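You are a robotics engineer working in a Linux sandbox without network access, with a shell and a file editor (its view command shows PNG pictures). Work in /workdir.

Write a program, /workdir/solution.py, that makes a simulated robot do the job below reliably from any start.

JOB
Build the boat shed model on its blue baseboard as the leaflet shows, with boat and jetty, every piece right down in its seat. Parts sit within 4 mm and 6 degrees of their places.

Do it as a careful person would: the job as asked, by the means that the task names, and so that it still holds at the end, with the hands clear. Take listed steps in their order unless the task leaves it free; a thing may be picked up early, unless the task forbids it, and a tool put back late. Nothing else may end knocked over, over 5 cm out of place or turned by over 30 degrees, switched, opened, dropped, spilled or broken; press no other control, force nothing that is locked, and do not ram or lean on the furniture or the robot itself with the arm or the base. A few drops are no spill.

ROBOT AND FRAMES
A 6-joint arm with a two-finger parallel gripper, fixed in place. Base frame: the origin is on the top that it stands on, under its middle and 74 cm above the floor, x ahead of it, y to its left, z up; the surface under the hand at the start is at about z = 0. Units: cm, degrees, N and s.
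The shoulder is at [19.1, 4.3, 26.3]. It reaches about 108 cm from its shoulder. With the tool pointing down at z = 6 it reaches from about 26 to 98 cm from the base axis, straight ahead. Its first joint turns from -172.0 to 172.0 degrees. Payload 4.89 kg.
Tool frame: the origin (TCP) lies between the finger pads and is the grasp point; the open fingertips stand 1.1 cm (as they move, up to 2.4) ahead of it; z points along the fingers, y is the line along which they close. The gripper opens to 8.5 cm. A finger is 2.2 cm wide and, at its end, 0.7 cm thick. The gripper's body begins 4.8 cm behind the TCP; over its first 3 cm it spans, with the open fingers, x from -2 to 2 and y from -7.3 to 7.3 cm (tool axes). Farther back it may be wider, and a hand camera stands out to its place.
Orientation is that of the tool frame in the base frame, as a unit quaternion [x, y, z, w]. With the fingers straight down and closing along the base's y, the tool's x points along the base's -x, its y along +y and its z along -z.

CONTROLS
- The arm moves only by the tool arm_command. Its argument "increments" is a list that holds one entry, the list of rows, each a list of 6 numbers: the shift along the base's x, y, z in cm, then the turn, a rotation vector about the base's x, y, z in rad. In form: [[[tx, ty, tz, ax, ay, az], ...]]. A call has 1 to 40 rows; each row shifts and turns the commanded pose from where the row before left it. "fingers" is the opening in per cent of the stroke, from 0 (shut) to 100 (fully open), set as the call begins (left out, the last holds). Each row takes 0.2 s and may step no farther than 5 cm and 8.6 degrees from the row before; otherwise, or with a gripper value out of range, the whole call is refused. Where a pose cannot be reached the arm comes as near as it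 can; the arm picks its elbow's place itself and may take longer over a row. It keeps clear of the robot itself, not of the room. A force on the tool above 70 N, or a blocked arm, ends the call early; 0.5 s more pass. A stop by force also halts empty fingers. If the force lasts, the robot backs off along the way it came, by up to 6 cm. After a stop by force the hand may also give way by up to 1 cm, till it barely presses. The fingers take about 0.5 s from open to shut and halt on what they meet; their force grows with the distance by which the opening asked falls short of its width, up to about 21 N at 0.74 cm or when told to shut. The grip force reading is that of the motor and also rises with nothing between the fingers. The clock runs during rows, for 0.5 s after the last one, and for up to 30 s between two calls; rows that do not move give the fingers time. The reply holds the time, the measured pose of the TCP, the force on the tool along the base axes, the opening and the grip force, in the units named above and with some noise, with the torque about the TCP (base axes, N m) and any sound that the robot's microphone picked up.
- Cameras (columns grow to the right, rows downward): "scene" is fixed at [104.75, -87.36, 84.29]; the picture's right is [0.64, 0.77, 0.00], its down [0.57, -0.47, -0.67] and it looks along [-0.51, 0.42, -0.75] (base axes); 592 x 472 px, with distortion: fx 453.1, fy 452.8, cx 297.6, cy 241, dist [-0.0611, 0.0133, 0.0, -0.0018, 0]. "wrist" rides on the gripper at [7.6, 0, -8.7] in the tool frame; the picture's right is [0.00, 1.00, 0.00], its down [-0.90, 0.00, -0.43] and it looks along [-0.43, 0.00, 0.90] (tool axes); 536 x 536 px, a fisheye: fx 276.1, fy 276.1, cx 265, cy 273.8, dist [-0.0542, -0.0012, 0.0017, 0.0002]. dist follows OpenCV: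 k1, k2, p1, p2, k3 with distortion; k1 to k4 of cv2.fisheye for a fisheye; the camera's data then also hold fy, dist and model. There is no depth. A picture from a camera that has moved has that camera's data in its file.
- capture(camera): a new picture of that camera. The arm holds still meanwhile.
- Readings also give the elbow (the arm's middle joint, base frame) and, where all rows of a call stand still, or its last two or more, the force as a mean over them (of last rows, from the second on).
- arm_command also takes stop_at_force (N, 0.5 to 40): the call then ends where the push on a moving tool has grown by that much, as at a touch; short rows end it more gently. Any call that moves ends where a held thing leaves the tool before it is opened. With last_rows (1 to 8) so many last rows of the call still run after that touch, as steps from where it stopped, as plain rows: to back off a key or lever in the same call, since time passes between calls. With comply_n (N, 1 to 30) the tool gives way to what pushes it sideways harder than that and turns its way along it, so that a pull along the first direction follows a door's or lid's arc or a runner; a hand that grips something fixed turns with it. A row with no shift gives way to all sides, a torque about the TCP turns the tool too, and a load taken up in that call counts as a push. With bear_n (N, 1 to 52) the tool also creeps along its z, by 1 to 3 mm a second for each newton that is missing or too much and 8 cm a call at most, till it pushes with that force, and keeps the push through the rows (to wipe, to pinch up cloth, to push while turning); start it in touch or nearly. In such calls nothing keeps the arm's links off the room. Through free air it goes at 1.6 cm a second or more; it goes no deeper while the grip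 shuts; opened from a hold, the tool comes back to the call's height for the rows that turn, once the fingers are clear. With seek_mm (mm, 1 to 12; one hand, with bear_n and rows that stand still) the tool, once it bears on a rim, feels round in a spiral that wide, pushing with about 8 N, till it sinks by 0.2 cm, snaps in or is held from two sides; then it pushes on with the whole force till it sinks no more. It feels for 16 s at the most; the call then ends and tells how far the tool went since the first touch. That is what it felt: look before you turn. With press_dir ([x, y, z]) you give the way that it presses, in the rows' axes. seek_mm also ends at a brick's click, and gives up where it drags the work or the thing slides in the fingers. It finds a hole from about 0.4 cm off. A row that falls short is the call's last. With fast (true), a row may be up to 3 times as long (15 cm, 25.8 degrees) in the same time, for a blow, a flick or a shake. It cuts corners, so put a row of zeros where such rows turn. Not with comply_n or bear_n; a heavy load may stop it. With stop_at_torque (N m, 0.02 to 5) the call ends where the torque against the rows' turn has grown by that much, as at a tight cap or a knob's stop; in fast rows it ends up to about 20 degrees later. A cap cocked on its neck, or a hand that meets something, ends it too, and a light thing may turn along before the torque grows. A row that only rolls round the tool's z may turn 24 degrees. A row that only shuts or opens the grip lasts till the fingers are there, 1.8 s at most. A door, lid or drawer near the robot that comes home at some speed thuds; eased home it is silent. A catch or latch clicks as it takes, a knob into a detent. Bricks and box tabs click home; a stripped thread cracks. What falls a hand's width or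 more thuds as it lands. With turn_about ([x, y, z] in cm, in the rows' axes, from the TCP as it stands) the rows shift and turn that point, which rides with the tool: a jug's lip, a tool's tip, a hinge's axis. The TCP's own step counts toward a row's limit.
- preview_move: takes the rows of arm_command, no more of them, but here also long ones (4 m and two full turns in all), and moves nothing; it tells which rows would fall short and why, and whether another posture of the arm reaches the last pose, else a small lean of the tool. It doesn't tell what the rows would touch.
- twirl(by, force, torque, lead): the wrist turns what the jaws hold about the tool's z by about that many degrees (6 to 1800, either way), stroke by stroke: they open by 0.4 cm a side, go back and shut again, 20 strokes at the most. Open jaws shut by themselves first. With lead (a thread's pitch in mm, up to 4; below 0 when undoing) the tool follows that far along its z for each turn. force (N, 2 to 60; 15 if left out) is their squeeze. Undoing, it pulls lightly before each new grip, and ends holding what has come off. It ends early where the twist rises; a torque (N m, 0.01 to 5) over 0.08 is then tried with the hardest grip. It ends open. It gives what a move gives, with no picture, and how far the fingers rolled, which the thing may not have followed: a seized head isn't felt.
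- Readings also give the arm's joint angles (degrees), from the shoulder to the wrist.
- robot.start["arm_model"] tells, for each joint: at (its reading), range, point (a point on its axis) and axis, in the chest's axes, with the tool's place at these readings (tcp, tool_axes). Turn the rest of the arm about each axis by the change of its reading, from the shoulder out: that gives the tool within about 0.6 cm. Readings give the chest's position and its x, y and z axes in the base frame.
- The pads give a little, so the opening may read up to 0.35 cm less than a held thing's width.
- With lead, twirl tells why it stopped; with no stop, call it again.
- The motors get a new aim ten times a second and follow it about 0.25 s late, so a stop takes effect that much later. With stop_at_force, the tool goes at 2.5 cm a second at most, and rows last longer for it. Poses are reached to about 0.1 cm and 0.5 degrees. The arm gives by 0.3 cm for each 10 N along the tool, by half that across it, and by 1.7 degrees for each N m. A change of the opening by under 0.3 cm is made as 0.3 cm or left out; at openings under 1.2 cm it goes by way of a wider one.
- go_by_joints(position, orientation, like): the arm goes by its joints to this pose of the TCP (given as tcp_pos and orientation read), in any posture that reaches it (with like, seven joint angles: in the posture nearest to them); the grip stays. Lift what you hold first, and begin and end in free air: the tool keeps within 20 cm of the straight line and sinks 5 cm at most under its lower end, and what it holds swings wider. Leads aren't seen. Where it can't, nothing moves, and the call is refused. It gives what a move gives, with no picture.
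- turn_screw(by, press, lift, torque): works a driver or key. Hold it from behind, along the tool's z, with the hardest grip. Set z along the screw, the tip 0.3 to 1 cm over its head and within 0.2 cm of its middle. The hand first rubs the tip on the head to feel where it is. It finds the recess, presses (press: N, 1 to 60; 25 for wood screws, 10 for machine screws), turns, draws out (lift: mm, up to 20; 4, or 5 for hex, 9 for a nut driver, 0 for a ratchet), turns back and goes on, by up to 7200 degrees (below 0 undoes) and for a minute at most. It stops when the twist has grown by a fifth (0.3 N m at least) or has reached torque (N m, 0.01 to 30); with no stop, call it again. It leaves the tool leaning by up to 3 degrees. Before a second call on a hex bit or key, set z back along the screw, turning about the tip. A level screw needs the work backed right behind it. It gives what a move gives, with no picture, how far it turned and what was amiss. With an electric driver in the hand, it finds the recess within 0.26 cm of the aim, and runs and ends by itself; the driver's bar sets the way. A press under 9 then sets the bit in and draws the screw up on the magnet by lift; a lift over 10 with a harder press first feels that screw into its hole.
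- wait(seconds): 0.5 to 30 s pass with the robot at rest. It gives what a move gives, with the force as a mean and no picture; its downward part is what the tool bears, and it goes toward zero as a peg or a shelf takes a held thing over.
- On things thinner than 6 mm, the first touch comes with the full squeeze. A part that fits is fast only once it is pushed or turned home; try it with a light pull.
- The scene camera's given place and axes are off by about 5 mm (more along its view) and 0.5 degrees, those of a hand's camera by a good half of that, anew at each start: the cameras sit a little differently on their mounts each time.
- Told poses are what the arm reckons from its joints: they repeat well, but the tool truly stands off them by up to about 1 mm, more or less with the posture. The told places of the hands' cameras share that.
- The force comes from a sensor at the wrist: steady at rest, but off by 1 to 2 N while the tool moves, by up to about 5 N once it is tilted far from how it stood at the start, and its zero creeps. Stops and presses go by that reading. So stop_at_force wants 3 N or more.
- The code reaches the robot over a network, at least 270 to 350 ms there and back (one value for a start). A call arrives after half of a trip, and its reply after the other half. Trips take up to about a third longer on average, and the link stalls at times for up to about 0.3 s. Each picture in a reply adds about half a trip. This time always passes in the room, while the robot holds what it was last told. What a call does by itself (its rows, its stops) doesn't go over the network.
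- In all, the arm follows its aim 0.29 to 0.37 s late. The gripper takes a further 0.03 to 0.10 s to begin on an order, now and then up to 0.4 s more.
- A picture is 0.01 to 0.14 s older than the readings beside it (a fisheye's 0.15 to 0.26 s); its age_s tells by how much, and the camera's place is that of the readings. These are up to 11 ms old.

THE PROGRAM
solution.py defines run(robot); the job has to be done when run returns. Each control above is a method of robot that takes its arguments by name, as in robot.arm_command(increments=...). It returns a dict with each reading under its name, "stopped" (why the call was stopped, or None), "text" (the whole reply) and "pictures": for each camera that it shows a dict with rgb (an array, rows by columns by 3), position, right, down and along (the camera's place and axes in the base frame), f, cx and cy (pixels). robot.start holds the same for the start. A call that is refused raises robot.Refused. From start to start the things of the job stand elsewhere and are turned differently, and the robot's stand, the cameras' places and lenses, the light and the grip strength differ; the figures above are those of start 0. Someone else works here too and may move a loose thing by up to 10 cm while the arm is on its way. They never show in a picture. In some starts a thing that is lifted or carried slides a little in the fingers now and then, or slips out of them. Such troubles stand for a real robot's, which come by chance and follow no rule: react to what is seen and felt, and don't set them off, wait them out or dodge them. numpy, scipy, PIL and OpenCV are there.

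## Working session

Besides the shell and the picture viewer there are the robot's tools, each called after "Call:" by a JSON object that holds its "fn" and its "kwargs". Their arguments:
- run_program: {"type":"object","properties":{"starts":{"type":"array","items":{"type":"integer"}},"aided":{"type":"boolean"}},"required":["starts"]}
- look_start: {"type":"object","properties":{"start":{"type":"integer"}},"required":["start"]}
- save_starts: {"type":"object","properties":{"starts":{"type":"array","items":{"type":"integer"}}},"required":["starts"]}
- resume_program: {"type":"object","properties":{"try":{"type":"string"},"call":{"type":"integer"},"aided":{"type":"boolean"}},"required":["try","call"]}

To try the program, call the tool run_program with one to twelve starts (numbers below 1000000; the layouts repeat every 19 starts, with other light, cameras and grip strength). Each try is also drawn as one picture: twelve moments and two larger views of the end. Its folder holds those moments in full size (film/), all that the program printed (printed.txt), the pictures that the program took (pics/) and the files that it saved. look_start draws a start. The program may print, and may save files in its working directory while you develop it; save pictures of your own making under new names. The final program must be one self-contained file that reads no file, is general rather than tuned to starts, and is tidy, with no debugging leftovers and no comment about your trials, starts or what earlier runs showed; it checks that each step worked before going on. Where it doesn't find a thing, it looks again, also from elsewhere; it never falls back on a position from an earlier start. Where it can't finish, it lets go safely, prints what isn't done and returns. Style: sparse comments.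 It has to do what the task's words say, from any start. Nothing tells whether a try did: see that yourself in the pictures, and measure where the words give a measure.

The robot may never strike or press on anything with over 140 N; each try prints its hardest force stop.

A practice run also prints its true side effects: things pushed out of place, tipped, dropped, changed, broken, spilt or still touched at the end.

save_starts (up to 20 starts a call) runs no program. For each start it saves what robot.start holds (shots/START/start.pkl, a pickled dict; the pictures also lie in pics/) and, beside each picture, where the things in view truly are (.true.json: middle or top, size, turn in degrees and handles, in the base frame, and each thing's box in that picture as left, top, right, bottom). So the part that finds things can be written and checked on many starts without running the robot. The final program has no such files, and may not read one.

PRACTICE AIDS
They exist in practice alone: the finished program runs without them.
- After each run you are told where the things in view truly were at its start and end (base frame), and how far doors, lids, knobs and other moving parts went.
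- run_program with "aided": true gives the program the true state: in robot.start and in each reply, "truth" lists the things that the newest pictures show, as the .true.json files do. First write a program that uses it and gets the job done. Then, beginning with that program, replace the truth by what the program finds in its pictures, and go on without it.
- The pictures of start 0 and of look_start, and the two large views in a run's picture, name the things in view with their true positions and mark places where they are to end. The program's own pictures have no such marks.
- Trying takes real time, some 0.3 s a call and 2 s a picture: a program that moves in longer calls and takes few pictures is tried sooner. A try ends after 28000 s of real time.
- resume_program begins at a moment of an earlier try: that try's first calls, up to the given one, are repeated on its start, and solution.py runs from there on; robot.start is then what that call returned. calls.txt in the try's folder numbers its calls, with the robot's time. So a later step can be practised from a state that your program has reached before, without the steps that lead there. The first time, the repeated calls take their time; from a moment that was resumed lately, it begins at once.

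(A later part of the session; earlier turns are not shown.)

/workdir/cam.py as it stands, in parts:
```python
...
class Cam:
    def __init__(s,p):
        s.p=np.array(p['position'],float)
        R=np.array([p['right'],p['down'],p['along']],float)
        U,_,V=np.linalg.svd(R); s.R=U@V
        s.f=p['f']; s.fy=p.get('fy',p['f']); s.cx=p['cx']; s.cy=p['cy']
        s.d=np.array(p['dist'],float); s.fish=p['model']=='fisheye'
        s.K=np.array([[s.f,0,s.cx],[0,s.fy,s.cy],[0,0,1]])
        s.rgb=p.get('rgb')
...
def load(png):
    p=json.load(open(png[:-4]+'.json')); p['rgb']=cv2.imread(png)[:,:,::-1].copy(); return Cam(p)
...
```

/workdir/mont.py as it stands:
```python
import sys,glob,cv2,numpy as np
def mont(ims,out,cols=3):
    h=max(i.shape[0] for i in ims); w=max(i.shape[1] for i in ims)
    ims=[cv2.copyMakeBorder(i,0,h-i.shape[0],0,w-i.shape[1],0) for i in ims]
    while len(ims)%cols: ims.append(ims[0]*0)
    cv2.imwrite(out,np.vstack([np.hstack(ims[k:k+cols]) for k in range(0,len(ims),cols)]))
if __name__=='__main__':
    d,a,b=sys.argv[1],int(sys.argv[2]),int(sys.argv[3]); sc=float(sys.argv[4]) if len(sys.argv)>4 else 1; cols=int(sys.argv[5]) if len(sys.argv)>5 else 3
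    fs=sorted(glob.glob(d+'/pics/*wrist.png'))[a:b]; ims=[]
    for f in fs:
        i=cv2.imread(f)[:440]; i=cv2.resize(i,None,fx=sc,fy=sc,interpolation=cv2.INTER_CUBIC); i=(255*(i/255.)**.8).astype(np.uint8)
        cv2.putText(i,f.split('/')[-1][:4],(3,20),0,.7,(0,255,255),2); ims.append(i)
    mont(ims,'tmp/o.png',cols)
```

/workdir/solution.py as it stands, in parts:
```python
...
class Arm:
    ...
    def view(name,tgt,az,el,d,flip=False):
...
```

```bash
cd /workdir; mkdir -p src; cat > src/a_geom.py <<'E'
import itertools

import cv2
import numpy as np
from scipy import ndimage
from scipy.spatial import ConvexHull
from scipy.spatial.transform import Rotation

EX, EY, EZ = np.eye(3)


# ---------------------------------------------------------------- frames

def frame(rot=None, pos=(0, 0, 0)):
    m = np.eye(4)
    if rot is not None:
        m[:3, :3] = rot
    m[:3, 3] = pos
    return m


def spin(vec):
    return Rotation.from_rotvec(vec).as_matrix()


def rotvec(rot):
    return Rotation.from_matrix(rot[:3, :3]).as_rotvec()


def at(x=0.0, y=0.0, z=0.0, yaw=0.0):
    return frame(spin(EZ * np.radians(yaw)), (x, y, z))


def inv(m):
    return frame(m[:3, :3].T, -m[:3, :3].T @ m[:3, 3])


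def apply(m, pts):
    return np.asarray(pts, float) @ m[:3, :3].T + m[:3, 3]


def unit(v):
    return v / (np.linalg.norm(v, axis=-1, keepdims=True) + 1e-12)


def wrap(deg, period=360.0):
    return (deg + period / 2) % period - period / 2


def heading(v):
    return np.degrees(np.arctan2(v[1], v[0]))


def yaw_of(m):
    return heading(m[:3, 0])


def tilt_of(m):
    return np.degrees(np.arccos(np.clip(m[2, 2], -1, 1)))


def shifted(m, d):
    return frame(m[:3, :3], m[:3, 3] + d)


def apart(a, b):
    return np.linalg.norm(a[:3, 3] - b[:3, 3]), np.degrees(np.linalg.norm(rotvec(inv(a) @ b)))


# ---------------------------------------------------------------- shapes

def box(x0, x1, y0, y1, z0, z1):
    return np.array(list(itertools.product((x0, x1), (y0, y1), (z0, z1))), float)


def slab(outline, axis, lo, hi):
    return np.array([np.insert(np.array(p, float), axis, h) for p in outline for h in (lo, hi)])


def rect(x, y, dx, dy, z):
    return [(x + a * dx / 2, y + b * dy / 2, z) for a, b in ((-1, -1), (1, -1), (1, 1), (-1, 1))]


def ring(x, y, r, z, n=12):
    r = r / np.cos(np.pi / n)
    return [(x + r * np.cos(a), y + r * np.sin(a), z) for a in np.arange(n) * 2 * np.pi / n]


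def along(a, b, step):
    a, b = np.array(a, float), np.array(b, float)
    length = np.linalg.norm(b - a)
    n = max(1, int(round(length / step)))
    s = 0.5 + (np.arange(n) + 0.5 - n / 2) / n * max(0.0, 1 - 0.1 / length)
    return a + s[:, None] * (b - a), np.tile(unit(b - a), (n, 1))


class Shape:
    """Convex solids, upright rods and outlines drawn on faces, with points along their edges."""

    def __init__(self, solids, rods=(), loops=(), step=0.3, creases=True):
        rod_solids = [np.array(ring(x, y, r * 0.9, z0, 8) + ring(x, y, r * 0.9, z1, 8))
                      for x, y, r, z0, z1 in rods]
        hulls = [ConvexHull(s) for s in list(solids) + rod_solids]
        planes = [np.unique(h.equations.round(6) + 0.0, axis=0) for h in hulls]
        most = max(map(len, planes))
        self.planes = np.array([p[np.arange(most) % len(p)] for p in planes])
        self.corners = np.vstack([h.points for h in hulls])
        self.lo, self.hi = self.corners.min(0), self.corners.max(0)
        rows = [np.zeros((0, 7))]
        for hull in hulls[:len(solids) if creases else 0]:
            for pts, tan in self._edges(hull, step):
                rows.append(np.c_[pts, tan, np.zeros(len(pts))][self._is_crease(pts, tan[0])])
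        for loop in loops:
            for a, b in zip(loop, loop[1:] + loop[:1]):
                pts, tan = along(a, b, step)
                rows.append(np.c_[pts, tan, np.zeros(len(pts))])
        for x, y, r, z0, z1 in rods:
            pts, tan = along((x, y, z0), (x, y, z1), step / 2)
            rows += [np.c_[pts, tan, np.full(len(pts), side)] for side in (r, -r)]
        rows = np.vstack(rows)
        self.pts, self.tan, self.radius = rows[:, :3], rows[:, 3:6], rows[:, 6]

    @staticmethod
    def _edges(hull, step):
        for i, (face, others) in enumerate(zip(hull.simplices, hull.neighbors)):
            for k, j in enumerate(others):
                if j > i and hull.equations[i, :3] @ hull.equations[j, :3] < 0.94:
                    yield along(*hull.points[np.delete(face, k)], step)

    def _is_crease(self, pts, tan):
        a = unit(np.cross(tan, EX if abs(tan[0]) < 0.7 else EY))
        ang = (np.arange(36) + 0.5) * np.pi / 18
        around = 0.02 * (np.cos(ang)[:, None] * a + np.sin(ang)[:, None] * np.cross(tan, a))
        inside = self.depth((pts[:, None] + around).reshape(-1, 3)) > -1e-4
        return inside.reshape(len(pts), -1).mean(1) < 0.45

    def depth(self, pts):
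        return -(pts @ self.planes[..., :3].transpose(0, 2, 1) + self.planes[:, None, :, 3]).max(2).min(0)

    def hides(self, pts, eye, grow):
        """Which of the points lie behind this shape, grown by a margin, as seen from the eye."""
        normals, offsets = self.planes[..., :3], self.planes[..., 3] - grow
        start = (normals @ eye + offsets)[:, None]
        slope = (pts - eye) @ normals.transpose(0, 2, 1)
        slope[np.abs(slope) < 1e-9] = 1e-9
        t = -start / slope
        enter = np.where(slope < 0, t, 0).max(2)
        leave = np.where(slope > 0, t, 1).min(2)
        return (np.maximum(enter, 0) < np.minimum(leave, 1)).any(0)
E
cat > src/c_view.py <<'E'


# ---------------------------------------------------------------- cameras and edge fitting

class View:
    def __init__(self, pic, mount=None, blockers=()):
        u, _, vt = np.linalg.svd(np.array([pic["right"], pic["down"], pic["along"]], float).T)
        self.told = frame(u @ vt, pic["position"])
        self.mount = np.eye(4) if mount is None else mount
        self.focal = np.array([pic["f"], pic.get("fy", pic["f"])])
        self.centre = np.array([pic["cx"], pic["cy"]])
        self.dist = np.array(pic.get("dist", np.zeros(5)), float)
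        self.fisheye = pic.get("model") == "fisheye"
        self.img = np.asarray(pic["rgb"], np.float32)
        self.size = np.array(self.img.shape[1::-1])
        self.blockers = list(blockers)

    @property
    def pose(self):
        return self.told @ self.mount

    def project(self, pts):
        q = apply(inv(self.pose), pts)
        k = self.dist
        if self.fisheye:
            r = np.hypot(q[..., 0], q[..., 1]) + 1e-9
            t = np.minimum(np.arctan2(r, q[..., 2]), 1.5)
            t2 = t * t
            xy = q[..., :2] * (t * (1 + t2 * (k[0] + t2 * (k[1] + t2 * (k[2] + t2 * k[3])))) / r)[..., None]
        else:
            a, b = (np.clip(q[..., i] / np.maximum(q[..., 2], 1e-3), -1.2, 1.2) for i in (0, 1))
            r2 = a * a + b * b
            g = 1 + r2 * (k[0] + r2 * (k[1] + r2 * k[4]))
            xy = np.stack([a * g + 2 * k[2] * a * b + k[3] * (r2 + 2 * a * a),
                           b * g + k[2] * (r2 + 2 * b * b) + 2 * k[3] * a * b], -1)
        return xy * self.focal + self.centre

    def shows(self, uv, margin=6):
        ok = ((uv > margin) & (uv < self.size - 1 - margin)).all(-1)
        if self.fisheye:
            ok &= np.linalg.norm(uv - self.centre, axis=-1) < self.size[0] / 2 - 8 - margin
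        return ok

    def sample(self, uv, img=None):
        uv = uv.astype(np.float32)
        return cv2.remap(self.img if img is None else img, uv[..., 0], uv[..., 1], cv2.INTER_LINEAR,
                         borderMode=cv2.BORDER_REPLICATE)

    def hidden(self, pts, bodies, grow):
        out = np.zeros(len(pts), bool)
        for shape, pose in bodies:
            back = inv(pose)
            out |= shape.hides(apply(back, pts), apply(back, self.pose[:3, 3]), grow)
        return out


class Edges:
    """The visible edge points of a shape in one view, each with the picture's contrast across it."""
    STEP = 0.5

    def __init__(self, view, shape, pose, others=(), reach=4.0):
        self.view = view
        eye = apply(inv(pose), view.pose[:3, 3])
        side = unit(np.cross(shape.tan, shape.pts - eye))
        local = shape.pts + side * shape.radius[:, None]
        keep = view.shows(view.project(apply(pose, local)))
        keep &= np.abs((unit(local - eye) * shape.tan).sum(1)) < 0.985
        self.total = len(local)
        keep[keep] = ~shape.hides(local[keep], eye, -0.004)
        keep[keep] = ~view.hidden(apply(pose, local[keep]), view.blockers, 0.12)
        keep[keep] = ~view.hidden(apply(pose, local[keep]), others, -0.01)
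        self.local, self.index = local[keep], np.flatnonzero(keep)
        self.count = len(self.local)
        if not self.count:
            return
        pts = apply(pose, self.local)
        self.uv = view.project(pts)
        tan = unit(view.project(pts + 0.01 * shape.tan[keep] @ pose[:3, :3].T) - self.uv)
        self.normal = tan[:, ::-1] * (1, -1)
        self.half = int(reach / self.STEP) + 6
        across = np.arange(-self.half, self.half + 1)[None, :, None] * self.STEP * self.normal[:, None]
        strip = sum(view.sample((self.uv + s * tan)[:, None] + across) for s in (-1.2, 0, 1.2)) / 3
        slope = ndimage.gaussian_filter1d(strip, 1.3, axis=1, order=1) / self.STEP
        grey = slope.mean(2, keepdims=True)
        self.contrast = np.sqrt(grey[..., 0] ** 2 + 1.5 * ((slope - grey) ** 2).sum(2))
        level = strip.mean((1, 2))[:, None] + 30
        self.strength = np.tanh(self.contrast / level * 22)

    def rows(self, pose):
        """Points in the base frame, their shift across the edge in pixels, and its gradient."""
        pts = apply(pose, self.local)
        uv = self.view.project(pts)
        grad = np.stack([((self.view.project(pts + 0.01 * e) - uv) * self.normal).sum(1) for e in np.eye(3)], 1)
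        return pts, ((uv - self.uv) * self.normal).sum(1), grad * 100

    def peaks(self, shift, window):
        """The strongest edge near each predicted place: its shift and a weight."""
        c = self.contrast
        offsets = np.arange(-self.half, self.half + 1) * self.STEP
        is_peak = np.zeros(c.shape, bool)
        is_peak[:, 1:-1] = (c[:, 1:-1] > c[:, :-2]) & (c[:, 1:-1] >= c[:, 2:])
        off = (offsets - shift[:, None]) / window
        merit = np.where(is_peak & (np.abs(off) < 1), c * (1 - 0.7 * off ** 2), 0)
        k = np.clip(merit.argmax(1), 1, c.shape[1] - 2)
        i = np.arange(len(k))
        a, b, d = c[i, k - 1], c[i, k], c[i, k + 1]
        fine = np.clip(0.5 * (a - d) / np.minimum(a - 2 * b + d, -1e-6), -0.5, 0.5)
        weight = np.where(merit[i, k] > 0, np.clip(self.strength[i, k] * 1.5 - 0.3, 0, 1), 0)
        return offsets[k] + fine * self.STEP, weight


def twist_rows(pts, grad, pose):
    return np.c_[grad @ pose[:3, :3], np.cross(pts - pose[:3, 3], grad) @ pose[:3, :3]]


def nudged(pose, step):
    return pose @ frame(spin(step[3:]), step[:3])


def offset(base, pose):
    d = inv(base) @ pose
    return np.r_[d[:3, 3], rotvec(d)]


def spreads(sigma):
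    return np.maximum(np.r_[sigma[:3], np.radians(sigma[3:])], 1e-5)


def robust(err, scale):
    return np.clip(1 - (err / scale) ** 2, 0, 1) ** 2


def search(views, shape, pose, span, others=()):
    """Best match of the edges among poses within the span (cm and degrees, in the shape's axes)."""
    span = spreads(span)
    arm = np.linalg.norm(shape.pts, axis=1).max()
    near = min(np.linalg.norm(v.pose[:3, 3] - pose[:3, 3]) / v.focal[0] for v in views)
    reach = min(45.0, (np.linalg.norm(span[:3]) + arm * np.linalg.norm(span[3:])) / near + 2)
    sets = [e for e in (Edges(v, shape, pose, others, reach) for v in views) if e.count]
    if not sets:
        return pose
    jac = np.vstack([twist_rows(*e.rows(pose)[::2], pose) for e in sets]) / Edges.STEP
    strength = np.vstack([e.strength for e in sets])
    pick = np.linspace(0, len(jac) - 1, min(len(jac), 500)).astype(int)
    jac, strength, half = jac[pick], strength[pick], sets[0].half
    strength = strength - 0.5 * ndimage.uniform_filter1d(strength, 17, axis=1)
    rng = np.random.default_rng(0)
    steps = np.vstack([np.zeros(6), rng.uniform(-1, 1, (3000, 6)) * span])
    for blur in (2.5, 1.5, 0.8, 0.5):
        smooth = ndimage.gaussian_filter1d(strength, blur, axis=1)
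        k = np.clip(np.rint(steps @ jac.T).astype(int) + half, 0, 2 * half)
        merit = smooth[np.arange(len(jac)), k].mean(1) - 0.004 * ((steps / span) ** 2).sum(1)
        best = steps[np.argsort(-merit)[:30]]
        jitter = np.minimum(span / 3, blur / np.sqrt((jac ** 2).mean(0) + 1e-9))
        steps = np.vstack([best, np.repeat(best, 30, 0) + rng.normal(size=(900, 6)) * jitter])
    return nudged(pose, best[0])


class Fit:
    """A shape's pose fitted to the edges in some views, held to a prior by sigma (cm and degrees)."""

    def __init__(self, views, shape, pose, sigma, others=(), span=None, prior=None):
        prior = pose if prior is None else prior
        stiff = 1 / spreads(sigma) ** 2
        if span is not None:
            pose = search(views, shape, pose, span, others)
        self.count, self.score, self.info = 0, 0.0, np.diag(stiff)
        for windows in ((2.5, 2.0, 1.5), (1.5, 1.2, 1.2)):
            sets = [e for e in (Edges(v, shape, pose, others) for v in views) if e.count]
            for window in windows if sets else ():
                jac, err, weight = [], [], []
                for e in sets:
                    pts, shift, grad = e.rows(pose)
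                    found, w = e.peaks(shift, window)
                    jac.append(twist_rows(pts, grad, pose))
                    err.append(found - shift)
                    weight.append(w)
                jac, err, weight = np.vstack(jac), np.concatenate(err), np.concatenate(weight)
                step = np.zeros(6)
                for _ in range(3):
                    w = weight * robust(err - jac @ step, window) / 0.6 ** 2
                    self.info = jac.T @ (jac * w[:, None]) + np.diag(stiff)
                    step = np.linalg.solve(self.info, jac.T @ (w * err) - stiff * offset(prior, pose))
                pose = nudged(pose, step)
                self.count = len(err)
                self.score = float(np.mean(np.minimum(2 * weight, 1) * (np.abs(err - jac @ step) < 0.8)))
        self.pose = pose


def calibrate(views, shape, pose, mount):
    """Fits the hand camera's mount and a level shape's pose together. The mount is changed in place."""
    stiff = 1 / np.r_[spreads((9, 9, 0.3, 0.1, 0.1, 9)), spreads((0.4, 0.4, 0.4, 0.6, 0.6, 0.6))] ** 2
    first = pose
    for turn in range(4):
        sets = []
        for v in views:
            own = pose if turn else Fit([v], shape, pose, (1, 1, 0.5, 0.6, 0.6, 2), span=(0.8, 0.8, 0.5, 0, 0, 1.5)).pose
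            e = Edges(v, shape, own)
            if e.count:
                sets.append((e, *e.peaks(np.zeros(e.count), 1.5)))
        for k in range(4):
            jac, err, weight = [], [], []
            for e, found, w in sets:
                pts, shift, grad = e.rows(pose)
                jac.append(np.c_[twist_rows(pts, grad, pose), -twist_rows(pts, grad, e.view.pose)])
                err.append(found - shift)
                weight.append(w)
            jac, err, weight = np.vstack(jac), np.concatenate(err), np.concatenate(weight)
            w = weight * (robust(err, 1.5) if turn or k > 1 else 1) / 0.6 ** 2
            pull = np.r_[offset(first, pose), offset(np.eye(4), mount)]
            step = np.linalg.solve(jac.T @ (jac * w[:, None]) + np.diag(stiff), jac.T @ (w * err) - stiff * pull)
            pose = nudged(pose, step[:6])
            mount[:] = nudged(mount, step[6:])
    return pose, float(np.sqrt((w * err ** 2).sum() / w.sum()))
E
cat > src/b_parts.py <<'E'


# ---------------------------------------------------------------- the kit
# Each part's origin is under its middle, x along its length. The baseboard's is on its top face.

SOCKETS = [(x, y) for y in (8.5, -3.5) for x in (-10, 0, 10)]
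BOARD = Shape([box(-14.5, 14.5, -10, 10, -3, 0)], creases=False, loops=(
    [rect(0, 0, 29, 20, 0)]
    + [rect(x, y, 1.48, 1.48, 0) for x, y in SOCKETS]
    + [rect(-5, 8.5, 6.08, 0.68, 0), rect(5, 8.5, 6.08, 0.68, 0), rect(-10, 2.5, 0.68, 6.08, 0)]
    + [ring(x, y, 0.35, 0, 8) for x in (1.2, 11.2) for y in (-6.5, -8.3)]))
E
cat > dev.py <<'E'
import json,glob,pickle,sys,os
src=''.join(open(f).read() for f in sorted(glob.glob('/workdir/src/*.py')))
exec(compile(src,'core','exec'))
np.set_printoptions(precision=3,suppress=True,linewidth=160)
from mont import mont
def pic(png):
    p=json.load(open(png[:-4]+'.json')); p['rgb']=cv2.imread(png)[:,:,::-1].copy(); return p
def overlay(v,items,sc=4,pad=20,others=(),gam=.75,dots=True):
    es=[Edges(v,s,p,others) for s,p in items]; es=[e for e in es if e.count]
    uv=np.vstack([e.uv for e in es]); lo=np.maximum(uv.min(0)-pad,0).astype(int); hi=np.minimum(uv.max(0)+pad,v.size).astype(int)
    im=v.img[lo[1]:hi[1],lo[0]:hi[0],::-1]; im=(255*(im/255)**gam).astype(np.uint8)
    if sc>20: sc=sc/max(im.shape[:2])
    im=cv2.resize(im,None,fx=sc,fy=sc,interpolation=cv2.INTER_CUBIC)
    for e in es if dots else ():
        f,w=e.peaks(np.zeros(e.count),1.5)
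        for u,ff,ww in zip(e.uv,f,w):
            q=((u-lo+.5)*sc-.5)*16
            cv2.circle(im,(int(q[0]),int(q[1])),20,(0,255,0) if (ww>.2 and abs(ff)<.8) else (255,0,255),-1,cv2.LINE_AA,4)
    return im
def desc(m): return 'pos %s yaw %.2f tilt %s'%(np.round(m[:3,3],3),yaw_of(m),np.round(np.degrees(m[:2,2]),2))
def gridded(v,F,xr,yr,res,step=1,gam=.75):
    xs=np.arange(xr[0],xr[1],res); ys=np.arange(yr[1],yr[0],-res)
    P=apply(F,np.stack(np.broadcast_arrays(xs[None,:],ys[:,None],0.),-1)); uv=v.project(P).astype(np.float32)
    im=cv2.remap(v.img,uv[...,0],uv[...,1],cv2.INTER_CUBIC).clip(0,255)[:,:,::-1]; im=(255*(im/255.)**gam).astype(np.uint8).copy()
    for x in np.arange(np.ceil(xr[0]),xr[1],step):
        for y in np.arange(np.ceil(yr[0]),yr[1],step):
            cv2.circle(im,(int(round((x-xr[0])/res)),int(round((yr[1]-y)/res))),1,(0,0,255) if (x%5 or y%5) else (0,255,255),-1)
        cv2.putText(im,'%g'%x,(int((x-xr[0])/res)-8,12),0,.4,(255,255,255),1)
    for y in np.arange(np.ceil(yr[0]),yr[1],step): cv2.putText(im,'%g'%y,(2,int((yr[1]-y)/res)+4),0,.4,(255,255,255),1)
    return im
XZ=frame(np.array([[1,0,0],[0,0,-1],[0,1,0.]]))
E
cat > t1.py <<'E'
from dev import *
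import time
mount=np.eye(4)
V={os.path.basename(f)[:3]:View(pic(f),mount) for f in sorted(glob.glob('runs/003_start10/pics/*wrist.png'))}
t=time.time()
vs=[V[k] for k in ['005','010','015','021','026','043','085','090','095']]
B,rms=calibrate(vs,BOARD,at(35.2,-48.4,3,133),mount)
print(desc(B),rms,offset(np.eye(4),mount),time.time()-t)
for v in vs:
    f=Fit([v],BOARD,B,(1,1,1,.01,.01,2)); print(offset(B,f.pose)*[1,1,1,57,57,57],f.score,f.count)
np.save('tmp/mount3.npy',mount)
cv2.imwrite('tmp/o.png',overlay(V['010'],[(BOARD,B)],3))
E
python3 t1.py
```

```text
pos [ 35.188 -48.378   3.015] yaw 133.33 tilt [-0.05 -0.04] 0.2620886971215277 [ 0.17  -0.278 -0.108 -0.    -0.002 -0.005] 0.4440770149230957
[-0.01  -0.015  0.014 -0.001  0.004 -0.02 ] 0.8216343522071838 612
[ 0.001  0.006  0.021 -0.001  0.006 -0.024] 0.8815454244613647 612
[ 0.009  0.001 -0.011 -0.004  0.009 -0.035] 0.9071210622787476 567
[ 0.005 -0.03  -0.02  -0.     0.    -0.022] 1.0 175
[ 0.007 -0.038 -0.038  0.001  0.002 -0.11 ] 0.9786096215248108 374
[ 0.002 -0.001 -0.022  0.001  0.001 -0.014] 1.0 198
[ 0.021 -0.005  0.035 -0.     0.004 -0.037] 0.9412164688110352 468
[ 0.006  0.012 -0.003 -0.001  0.001 -0.009] 1.0 199
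[ 0.011 -0.     0.001  0.     0.002  0.042] 0.9948186278343201 193
```

```bash
cd /workdir; cat > t2.py <<'E'
from dev import *
mount=np.load('tmp/mount3.npy')
V={os.path.basename(f)[:3]:View(pic(f),mount) for f in sorted(glob.glob('runs/003_start10/pics/*wrist.png'))}
s=np.sqrt(.5)
for p in [(19.5,-35),(15.6,-31.1),(52.6,-75),(49.2,-71.7),(45.9,-68.4),(56,-71.6),(65.8,-55.1),(62.2,-58.7),(58.7,-62.2)]: print(apply(inv(at(yaw=135)),[*p,0]))
T=at(yaw=135)
ims=[gridded(V['095'],T@at(-44.03-.7,10.96,0,-90)@XZ,(-10,10),(0,8),.022),
gridded(V['005'],T@at(-44.03-.7,10.96,0,-90)@XZ,(-10,10),(0,8),.022),
gridded(V['026'],T@at(-85.5,15.84+.7,0,0)@XZ,(-10,10),(0,13),.022),
gridded(V['033'],T@at(-85.5,-7.57-.3,0,0)@XZ,(-10,10),(0,10),.022)]
mont(ims,'tmp/o.png',2)
E
python3 t2.py
```

```text
[-38.537  10.96    0.   ]
[-33.022  10.96    0.   ]
[-90.227  15.839   0.   ]
[-85.489  15.91    0.   ]
[-80.822  15.91    0.   ]
[-90.227  11.031   0.   ]
[-85.489  -7.566   0.   ]
[-85.489  -2.475   0.   ]
[-85.489   2.475   0.   ]
```

View /workdir/tmp/o.png

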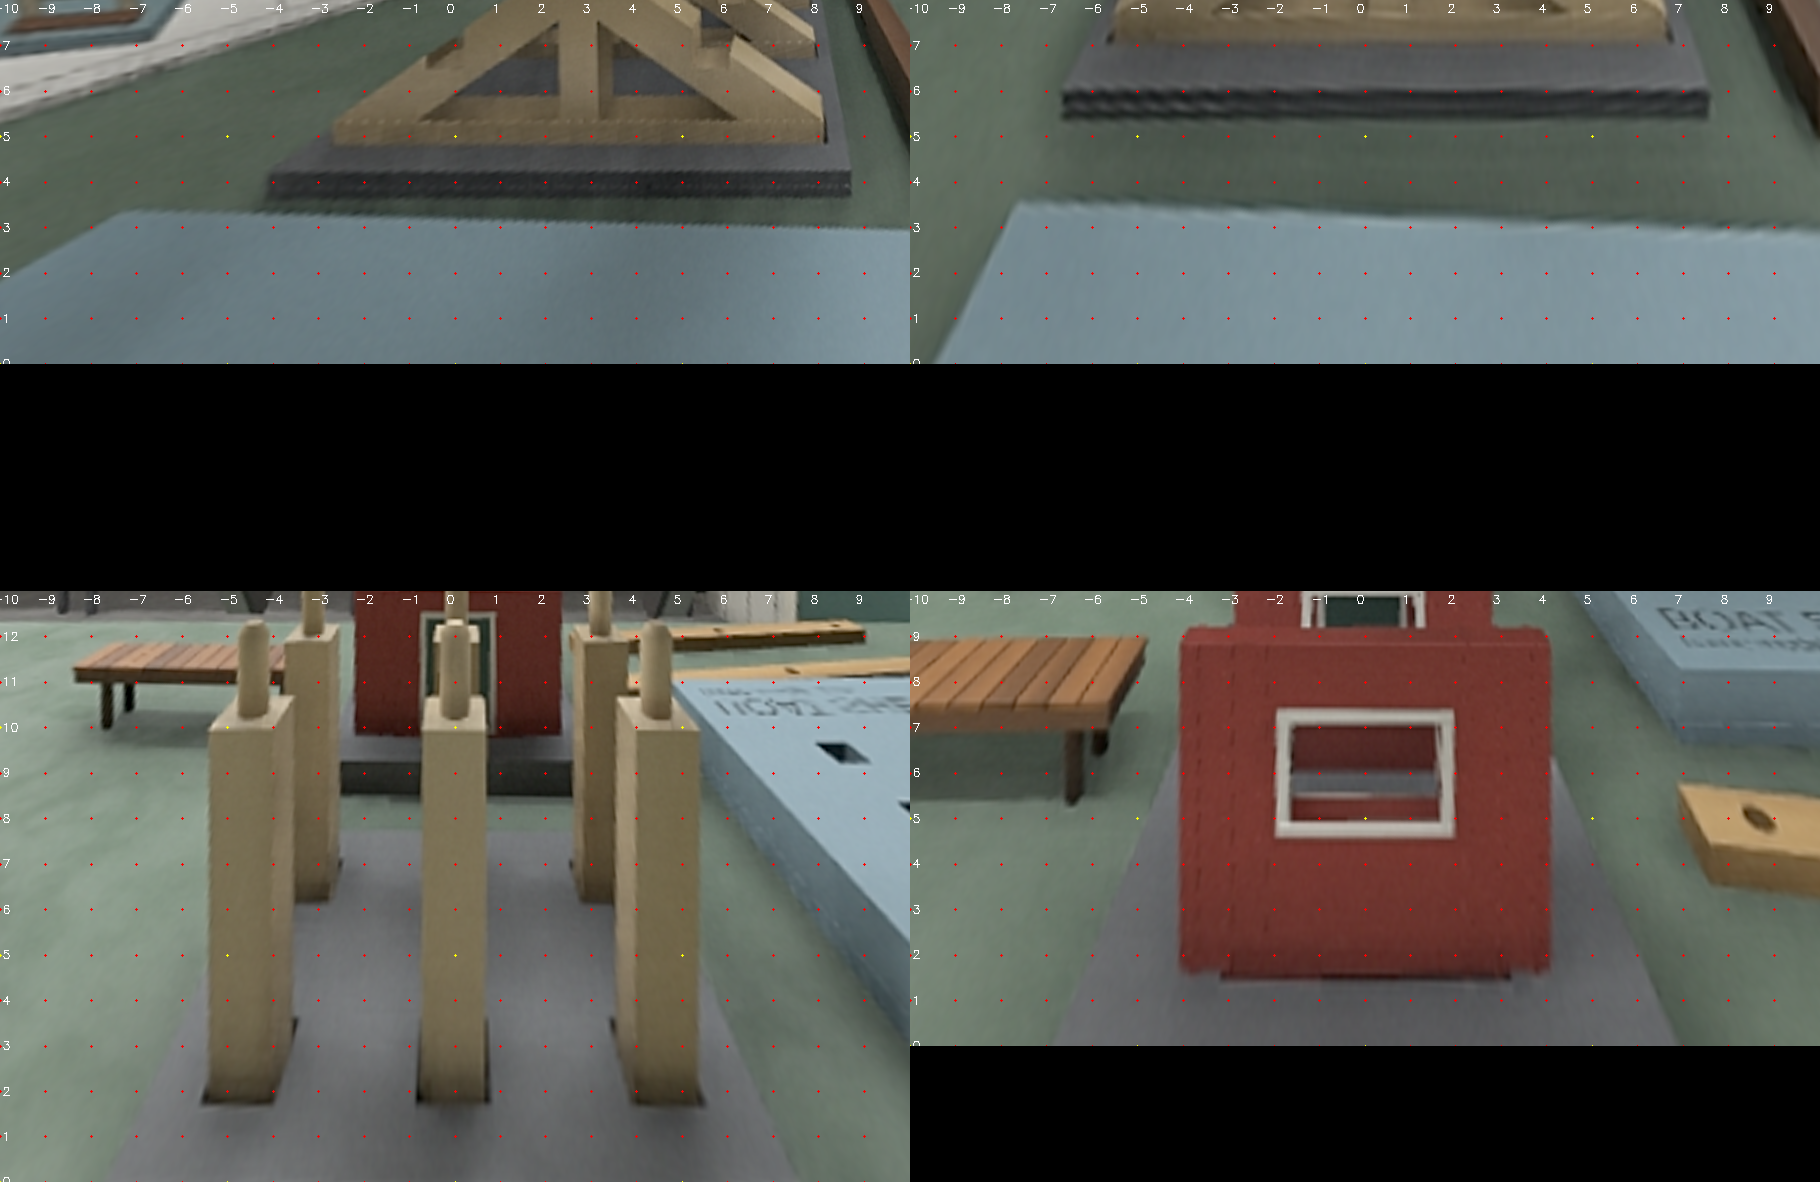

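```bash
cd /workdir; cat > t2.py <<'E'
from dev import *
mount=np.load('tmp/mount3.npy')
V={os.path.basename(f)[:3]:View(pic(f),mount) for f in sorted(glob.glob('runs/003_start10/pics/*wrist.png'))}
T=at(yaw=135)
ims=[gridded(V['095'],T@at(-38.5-.7,10.96,0,-90)@XZ,(-10,10),(0,8),.022),
gridded(V['005'],T@at(-38.5-.7,10.96,0,-90)@XZ,(-10,10),(0,8),.022),
gridded(V['043'],T@at(-85.5,2.475+.3,0,0)@XZ,(-10,10),(1,9),.022),
gridded(V['085'],T@at(-33,10.96,1.3,-90),(-11,11),(-4,8),.025),
gridded(V['070'],at(54.7,-37.6,1.2,128),(-13,13),(-2,8.5),.029),
gridded(V['080'],T@at(-33,-8,1.4),(-14,14),(-8,8),.031)]
mont(ims,'tmp/o.png',2)
E
python3 t2.py
```

```text
(no output)
```

View /workdir/tmp/o.png

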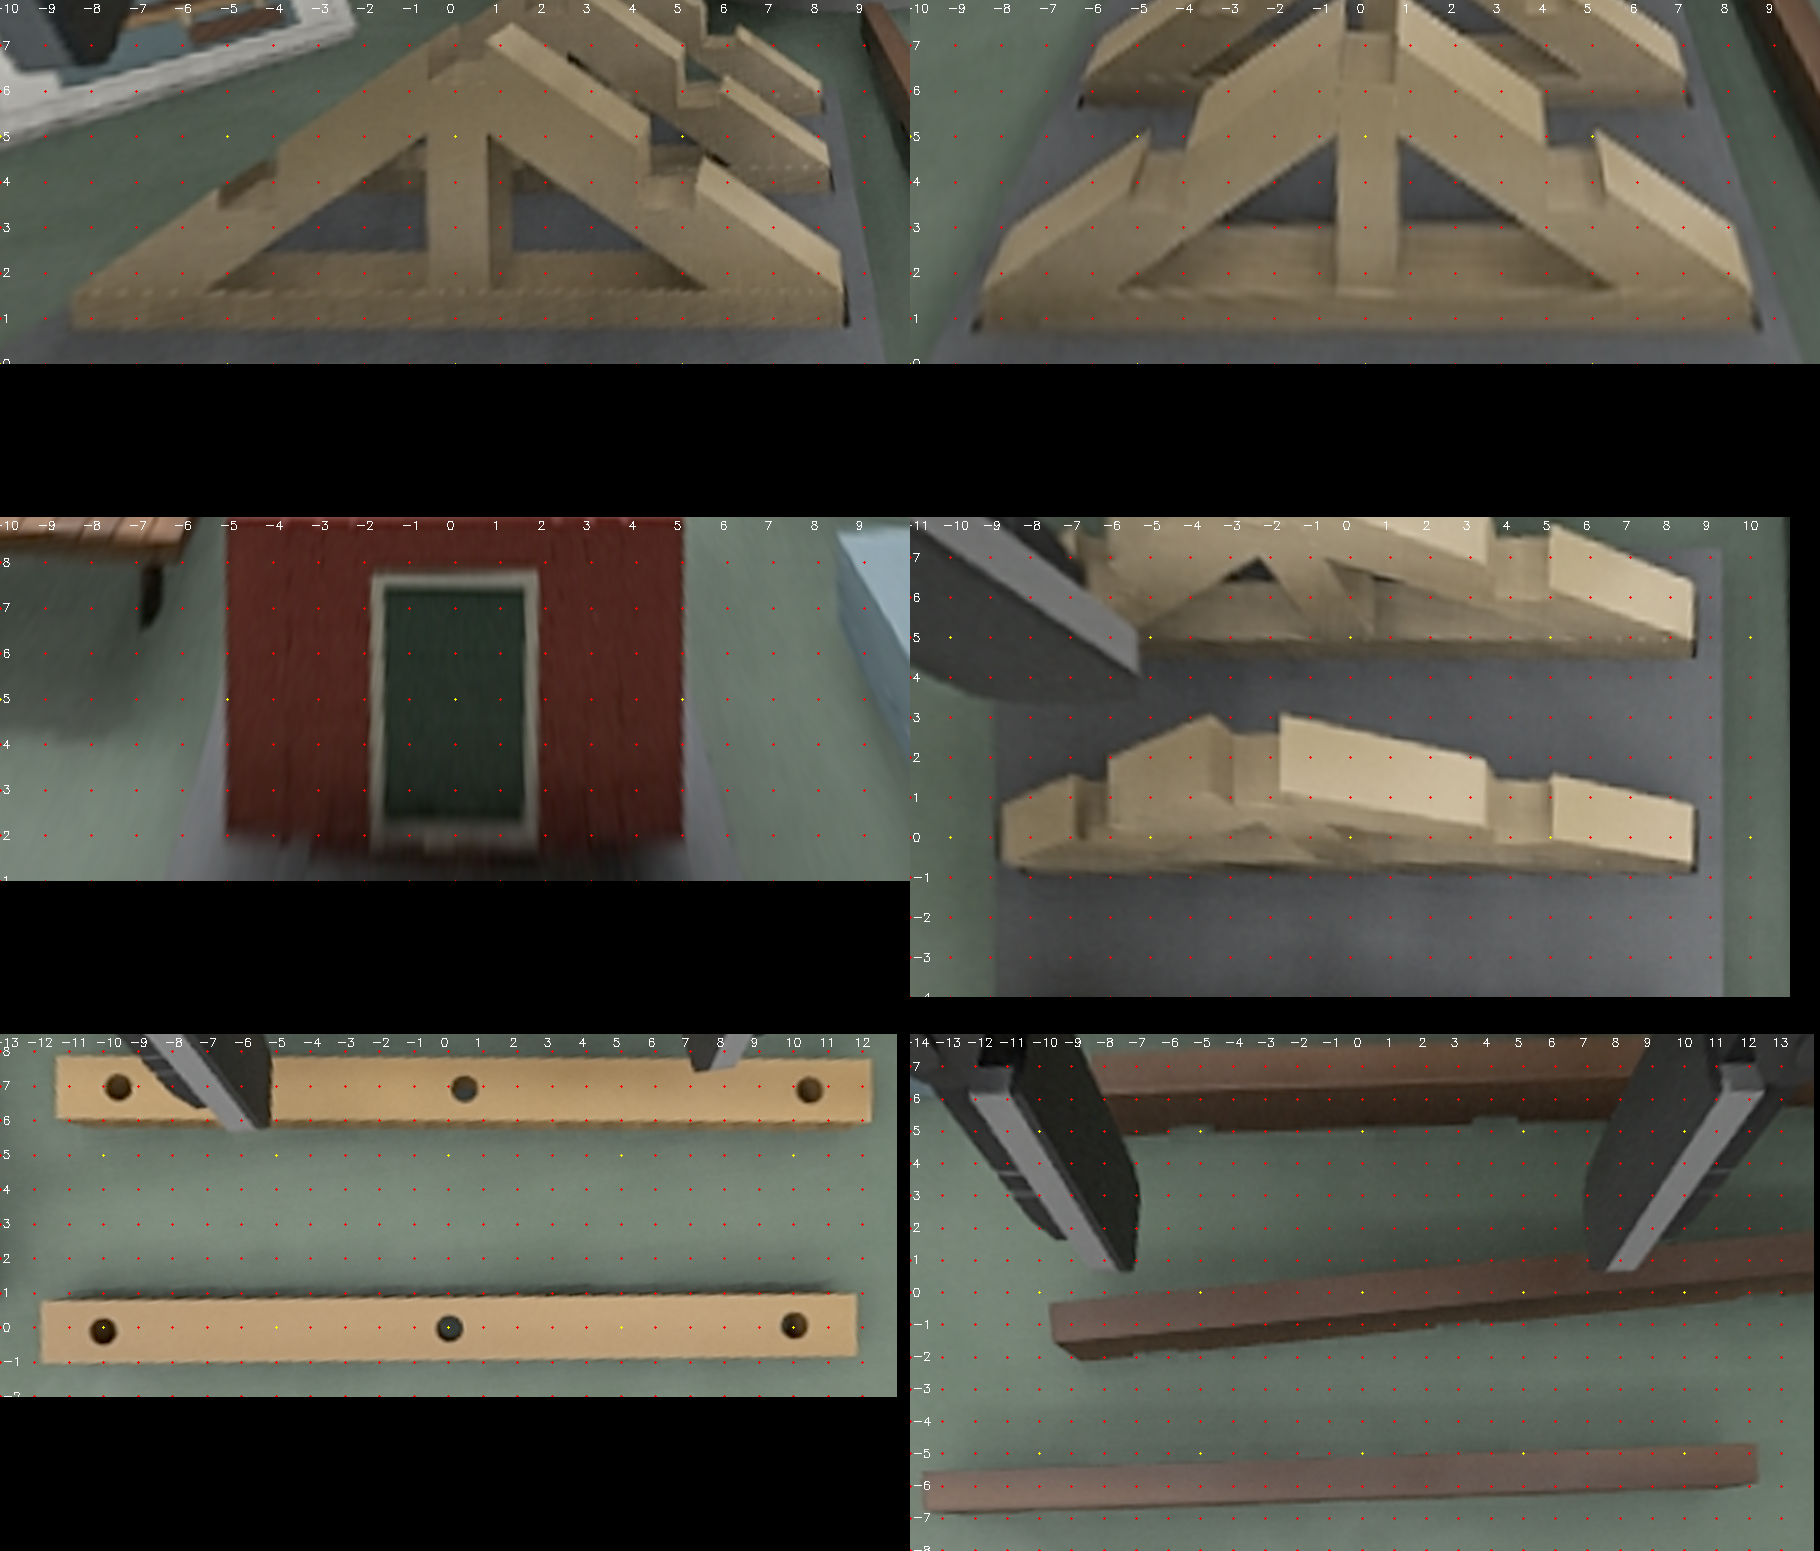

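```bash
cd /workdir; cat > src/b_parts.py <<'E'


# ---------------------------------------------------------------- the kit
# Each part's origin is under its middle, x along its length. The baseboard's is on its top face.

SOCKETS = [(x, y) for y in (8.5, -3.5) for x in (-10, 0, 10)]
BOARD = Shape([box(-14.5, 14.5, -10, 10, -3, 0)], creases=False, loops=(
    [rect(0, 0, 29, 20, 0)]
    + [rect(x, y, 1.48, 1.48, 0) for x, y in SOCKETS]
    + [rect(-5, 8.5, 6.08, 0.68, 0), rect(5, 8.5, 6.08, 0.68, 0), rect(-10, 2.5, 0.68, 6.08, 0)]
    + [ring(x, y, 0.35, 0, 8) for x in (1.2, 11.2) for y in (-6.5, -8.3)]))
POST = Shape([box(-0.7, 0.7, -0.7, 0.7, 0, 9.6)], rods=[(0, 0, 0.32, 9.6, 11.35)], step=0.15)
BEAM = Shape([box(-11.8, 11.8, -0.9, 0.9, 0, 1.2)], loops=[ring(x, 0, 0.38, 1.2) for x in (-10, 0, 10)], step=0.25)


def wall(half, trim):
    x, z0, z1 = trim
    return Shape([box(-half, half, -0.27, 0.27, 1.2, 8.4), box(-3, 3, -0.27, 0.27, 0, 1.3)],
                 loops=[[(-x, y, z0), (x, y, z0), (x, y, z1), (-x, y, z1)] for y in (-0.31, 0.31)], step=0.2)


def truss():
    def roof(x):
        return 1.2 + 0.7 * (8.5 - x)
    half = [[(8.5, 1.2), (5.25, roof(5.25)), (5.25, 1.37), (5.5, 1.2)],
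            [(5.5, 1.2), (5.5, 3.0), (3.95, 3.0), (3.95, 2.28)],
            [(3.95, 2.28), (3.95, roof(3.95)), (0.65, roof(0.65)), (0.65, 4.6)]]
    solids = [box(-8.5, 8.5, -0.7, 0.7, 0, 1.2), box(-0.65, 0.65, -0.7, 0.7, 1.2, 5.8)]
    solids += [slab([(s * x, z) for x, z in part], 1, -0.7, 0.7) for part in half for s in (-1, 1)]
    return Shape(solids, step=0.25)


def purlin():
    feet = [(-12.5, -10.75), (-9.25, -0.75), (0.75, 9.25), (10.75, 12.5)]
    return Shape([box(-12.5, 12.5, -0.6, 0.6, 0.4, 1.7)] + [box(a, b, -0.6, 0.6, 0, 0.5) for a, b in feet], step=0.25)


WINDOW_WALL, DOOR_WALL = wall(4.1, (1.95, 4.1, 6.85)), wall(5.1, (1.85, 1.25, 7.2))
TRUSS, PURLIN = truss(), purlin()
E
cat > t3.py <<'E'
from dev import *
mount=np.load('tmp/mount3.npy')
V={os.path.basename(f)[:3]:View(pic(f),mount) for f in sorted(glob.glob('runs/003_start10/pics/*wrist.png'))}
T=at(yaw=135)
def fit(ks,sh,p,sig=(1,1,1,1,1,3),span=(.5,.5,0,0,0,2)):
    f=Fit([V[k] for k in ks],sh,p,sig,span=span); print(ks,desc(inv(T)@f.pose),round(f.score,2),f.count); return f.pose
ims=[]
p=fit(['095','090','085','005'],TRUSS,T@at(-38.5,10.96,.4,90)); ims+=[overlay(V['095'],[(TRUSS,p)],600),overlay(V['085'],[(TRUSS,p)],600)]
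for u,v,yw in [(-34.5,-14.2,2),(-29.7,-8,5)]:
  for L in (24.6,25,25.6,26):
    for h in (1.4,1.6,1.8,2.0):
        sh=Shape([box(-L/2,L/2,-.6,.6,0,h)],step=.25)
        f=Fit([V[k] for k in ['080','085','090','095','005']],sh,T@at(u,v,0,yw),(1,1,.01,.01,.01,3),span=(1,.7,0,0,0,2)); print(L,h,round(f.score,2),np.round((inv(T)@f.pose)[:2,3],2),end=' | ')
    print()
p=fit(['033','038','021'],WINDOW_WALL,T@at(-85.5,-7.57,.5)); ims+=[overlay(V['038'],[(WINDOW_WALL,p)],600)]
p=fit(['043','038','021'],DOOR_WALL,T@at(-85.5,2.475,.5)); ims+=[overlay(V['038'],[(DOOR_WALL,p)],600)]
p=fit(['026','043','021'],POST,T@at(-80.8,15.9,.4)); ims+=[overlay(V['021'],[(POST,p)],600)]
p=fit(['070','075'],BEAM,at(54.7,-37.6,0,128)); ims+=[overlay(V['075'],[(BEAM,p)],600)]
mont(ims,'tmp/o.png',3)
E
python3 t3.py
```

```text
['095', '090', '085', '005'] pos [-38.487  10.918   0.404] yaw 89.98 tilt [0.04 0.09] 0.79 1577
24.6 1.4 0.64 [-33.71 -13.73] | 24.6 1.6 0.57 [-33.84 -13.76] | 24.6 1.8 0.82 [-33.8  -13.81] | 24.6 2.0 0.85 [-33.81 -13.8 ] | 
25 1.4 0.65 [-33.72 -13.73] | 25 1.6 0.57 [-33.69 -13.76] | 25 1.8 0.86 [-33.63 -13.81] | 25 2.0 0.88 [-33.66 -13.8 ] | 
25.6 1.4 0.64 [-34.19 -13.74] | 25.6 1.6 0.57 [-33.98 -13.77] | 25.6 1.8 0.83 [-33.92 -13.81] | 25.6 2.0 0.85 [-33.97 -13.81] | 
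26 1.4 0.63 [-34.37 -13.75] | 26 1.6 0.56 [-33.8  -13.76] | 26 1.8 0.82 [-34.13 -13.82] | 26 2.0 0.83 [-34.19 -13.82] | 
24.6 1.4 0.58 [-30.44  -7.76] | 24.6 1.6 0.43 [-29.9   -8.44] | 24.6 1.8 0.87 [-30.07  -8.01] | 24.6 2.0 0.78 [-30.07  -8.01] | 
25 1.4 0.57 [-30.02  -7.72] | 25 1.6 0.48 [-29.64  -8.46] | 25 1.8 0.88 [-29.87  -7.99] | 25 2.0 0.78 [-29.88  -8.  ] | 
25.6 1.4 0.57 [-29.69  -7.69] | 25.6 1.6 0.48 [-29.35  -8.43] | 25.6 1.8 0.85 [-29.57  -7.97] | 25.6 2.0 0.75 [-29.57  -7.97] | 
26 1.4 0.57 [-29.75  -7.7 ] | 26 1.6 0.47 [-29.14  -8.42] | 26 1.8 0.84 [-29.37  -7.95] | 26 2.0 0.75 [-29.37  -7.95] | 
['033', '038', '021'] pos [-85.498  -7.572   0.494] yaw -0.04 tilt [ 0.01 -0.18] 0.74 926
['043', '038', '021'] pos [-85.525   2.433   0.47 ] yaw -0.04 tilt [ 0.15 -0.21] 0.81 1097
['026', '043', '021'] pos [-80.824  15.81    0.33 ] yaw 0.42 tilt [0.22 0.03] 0.8 744
['070', '075'] pos [-65.243 -12.121   0.003] yaw -6.50 tilt [ 0.01 -0.37] 0.86 684
```

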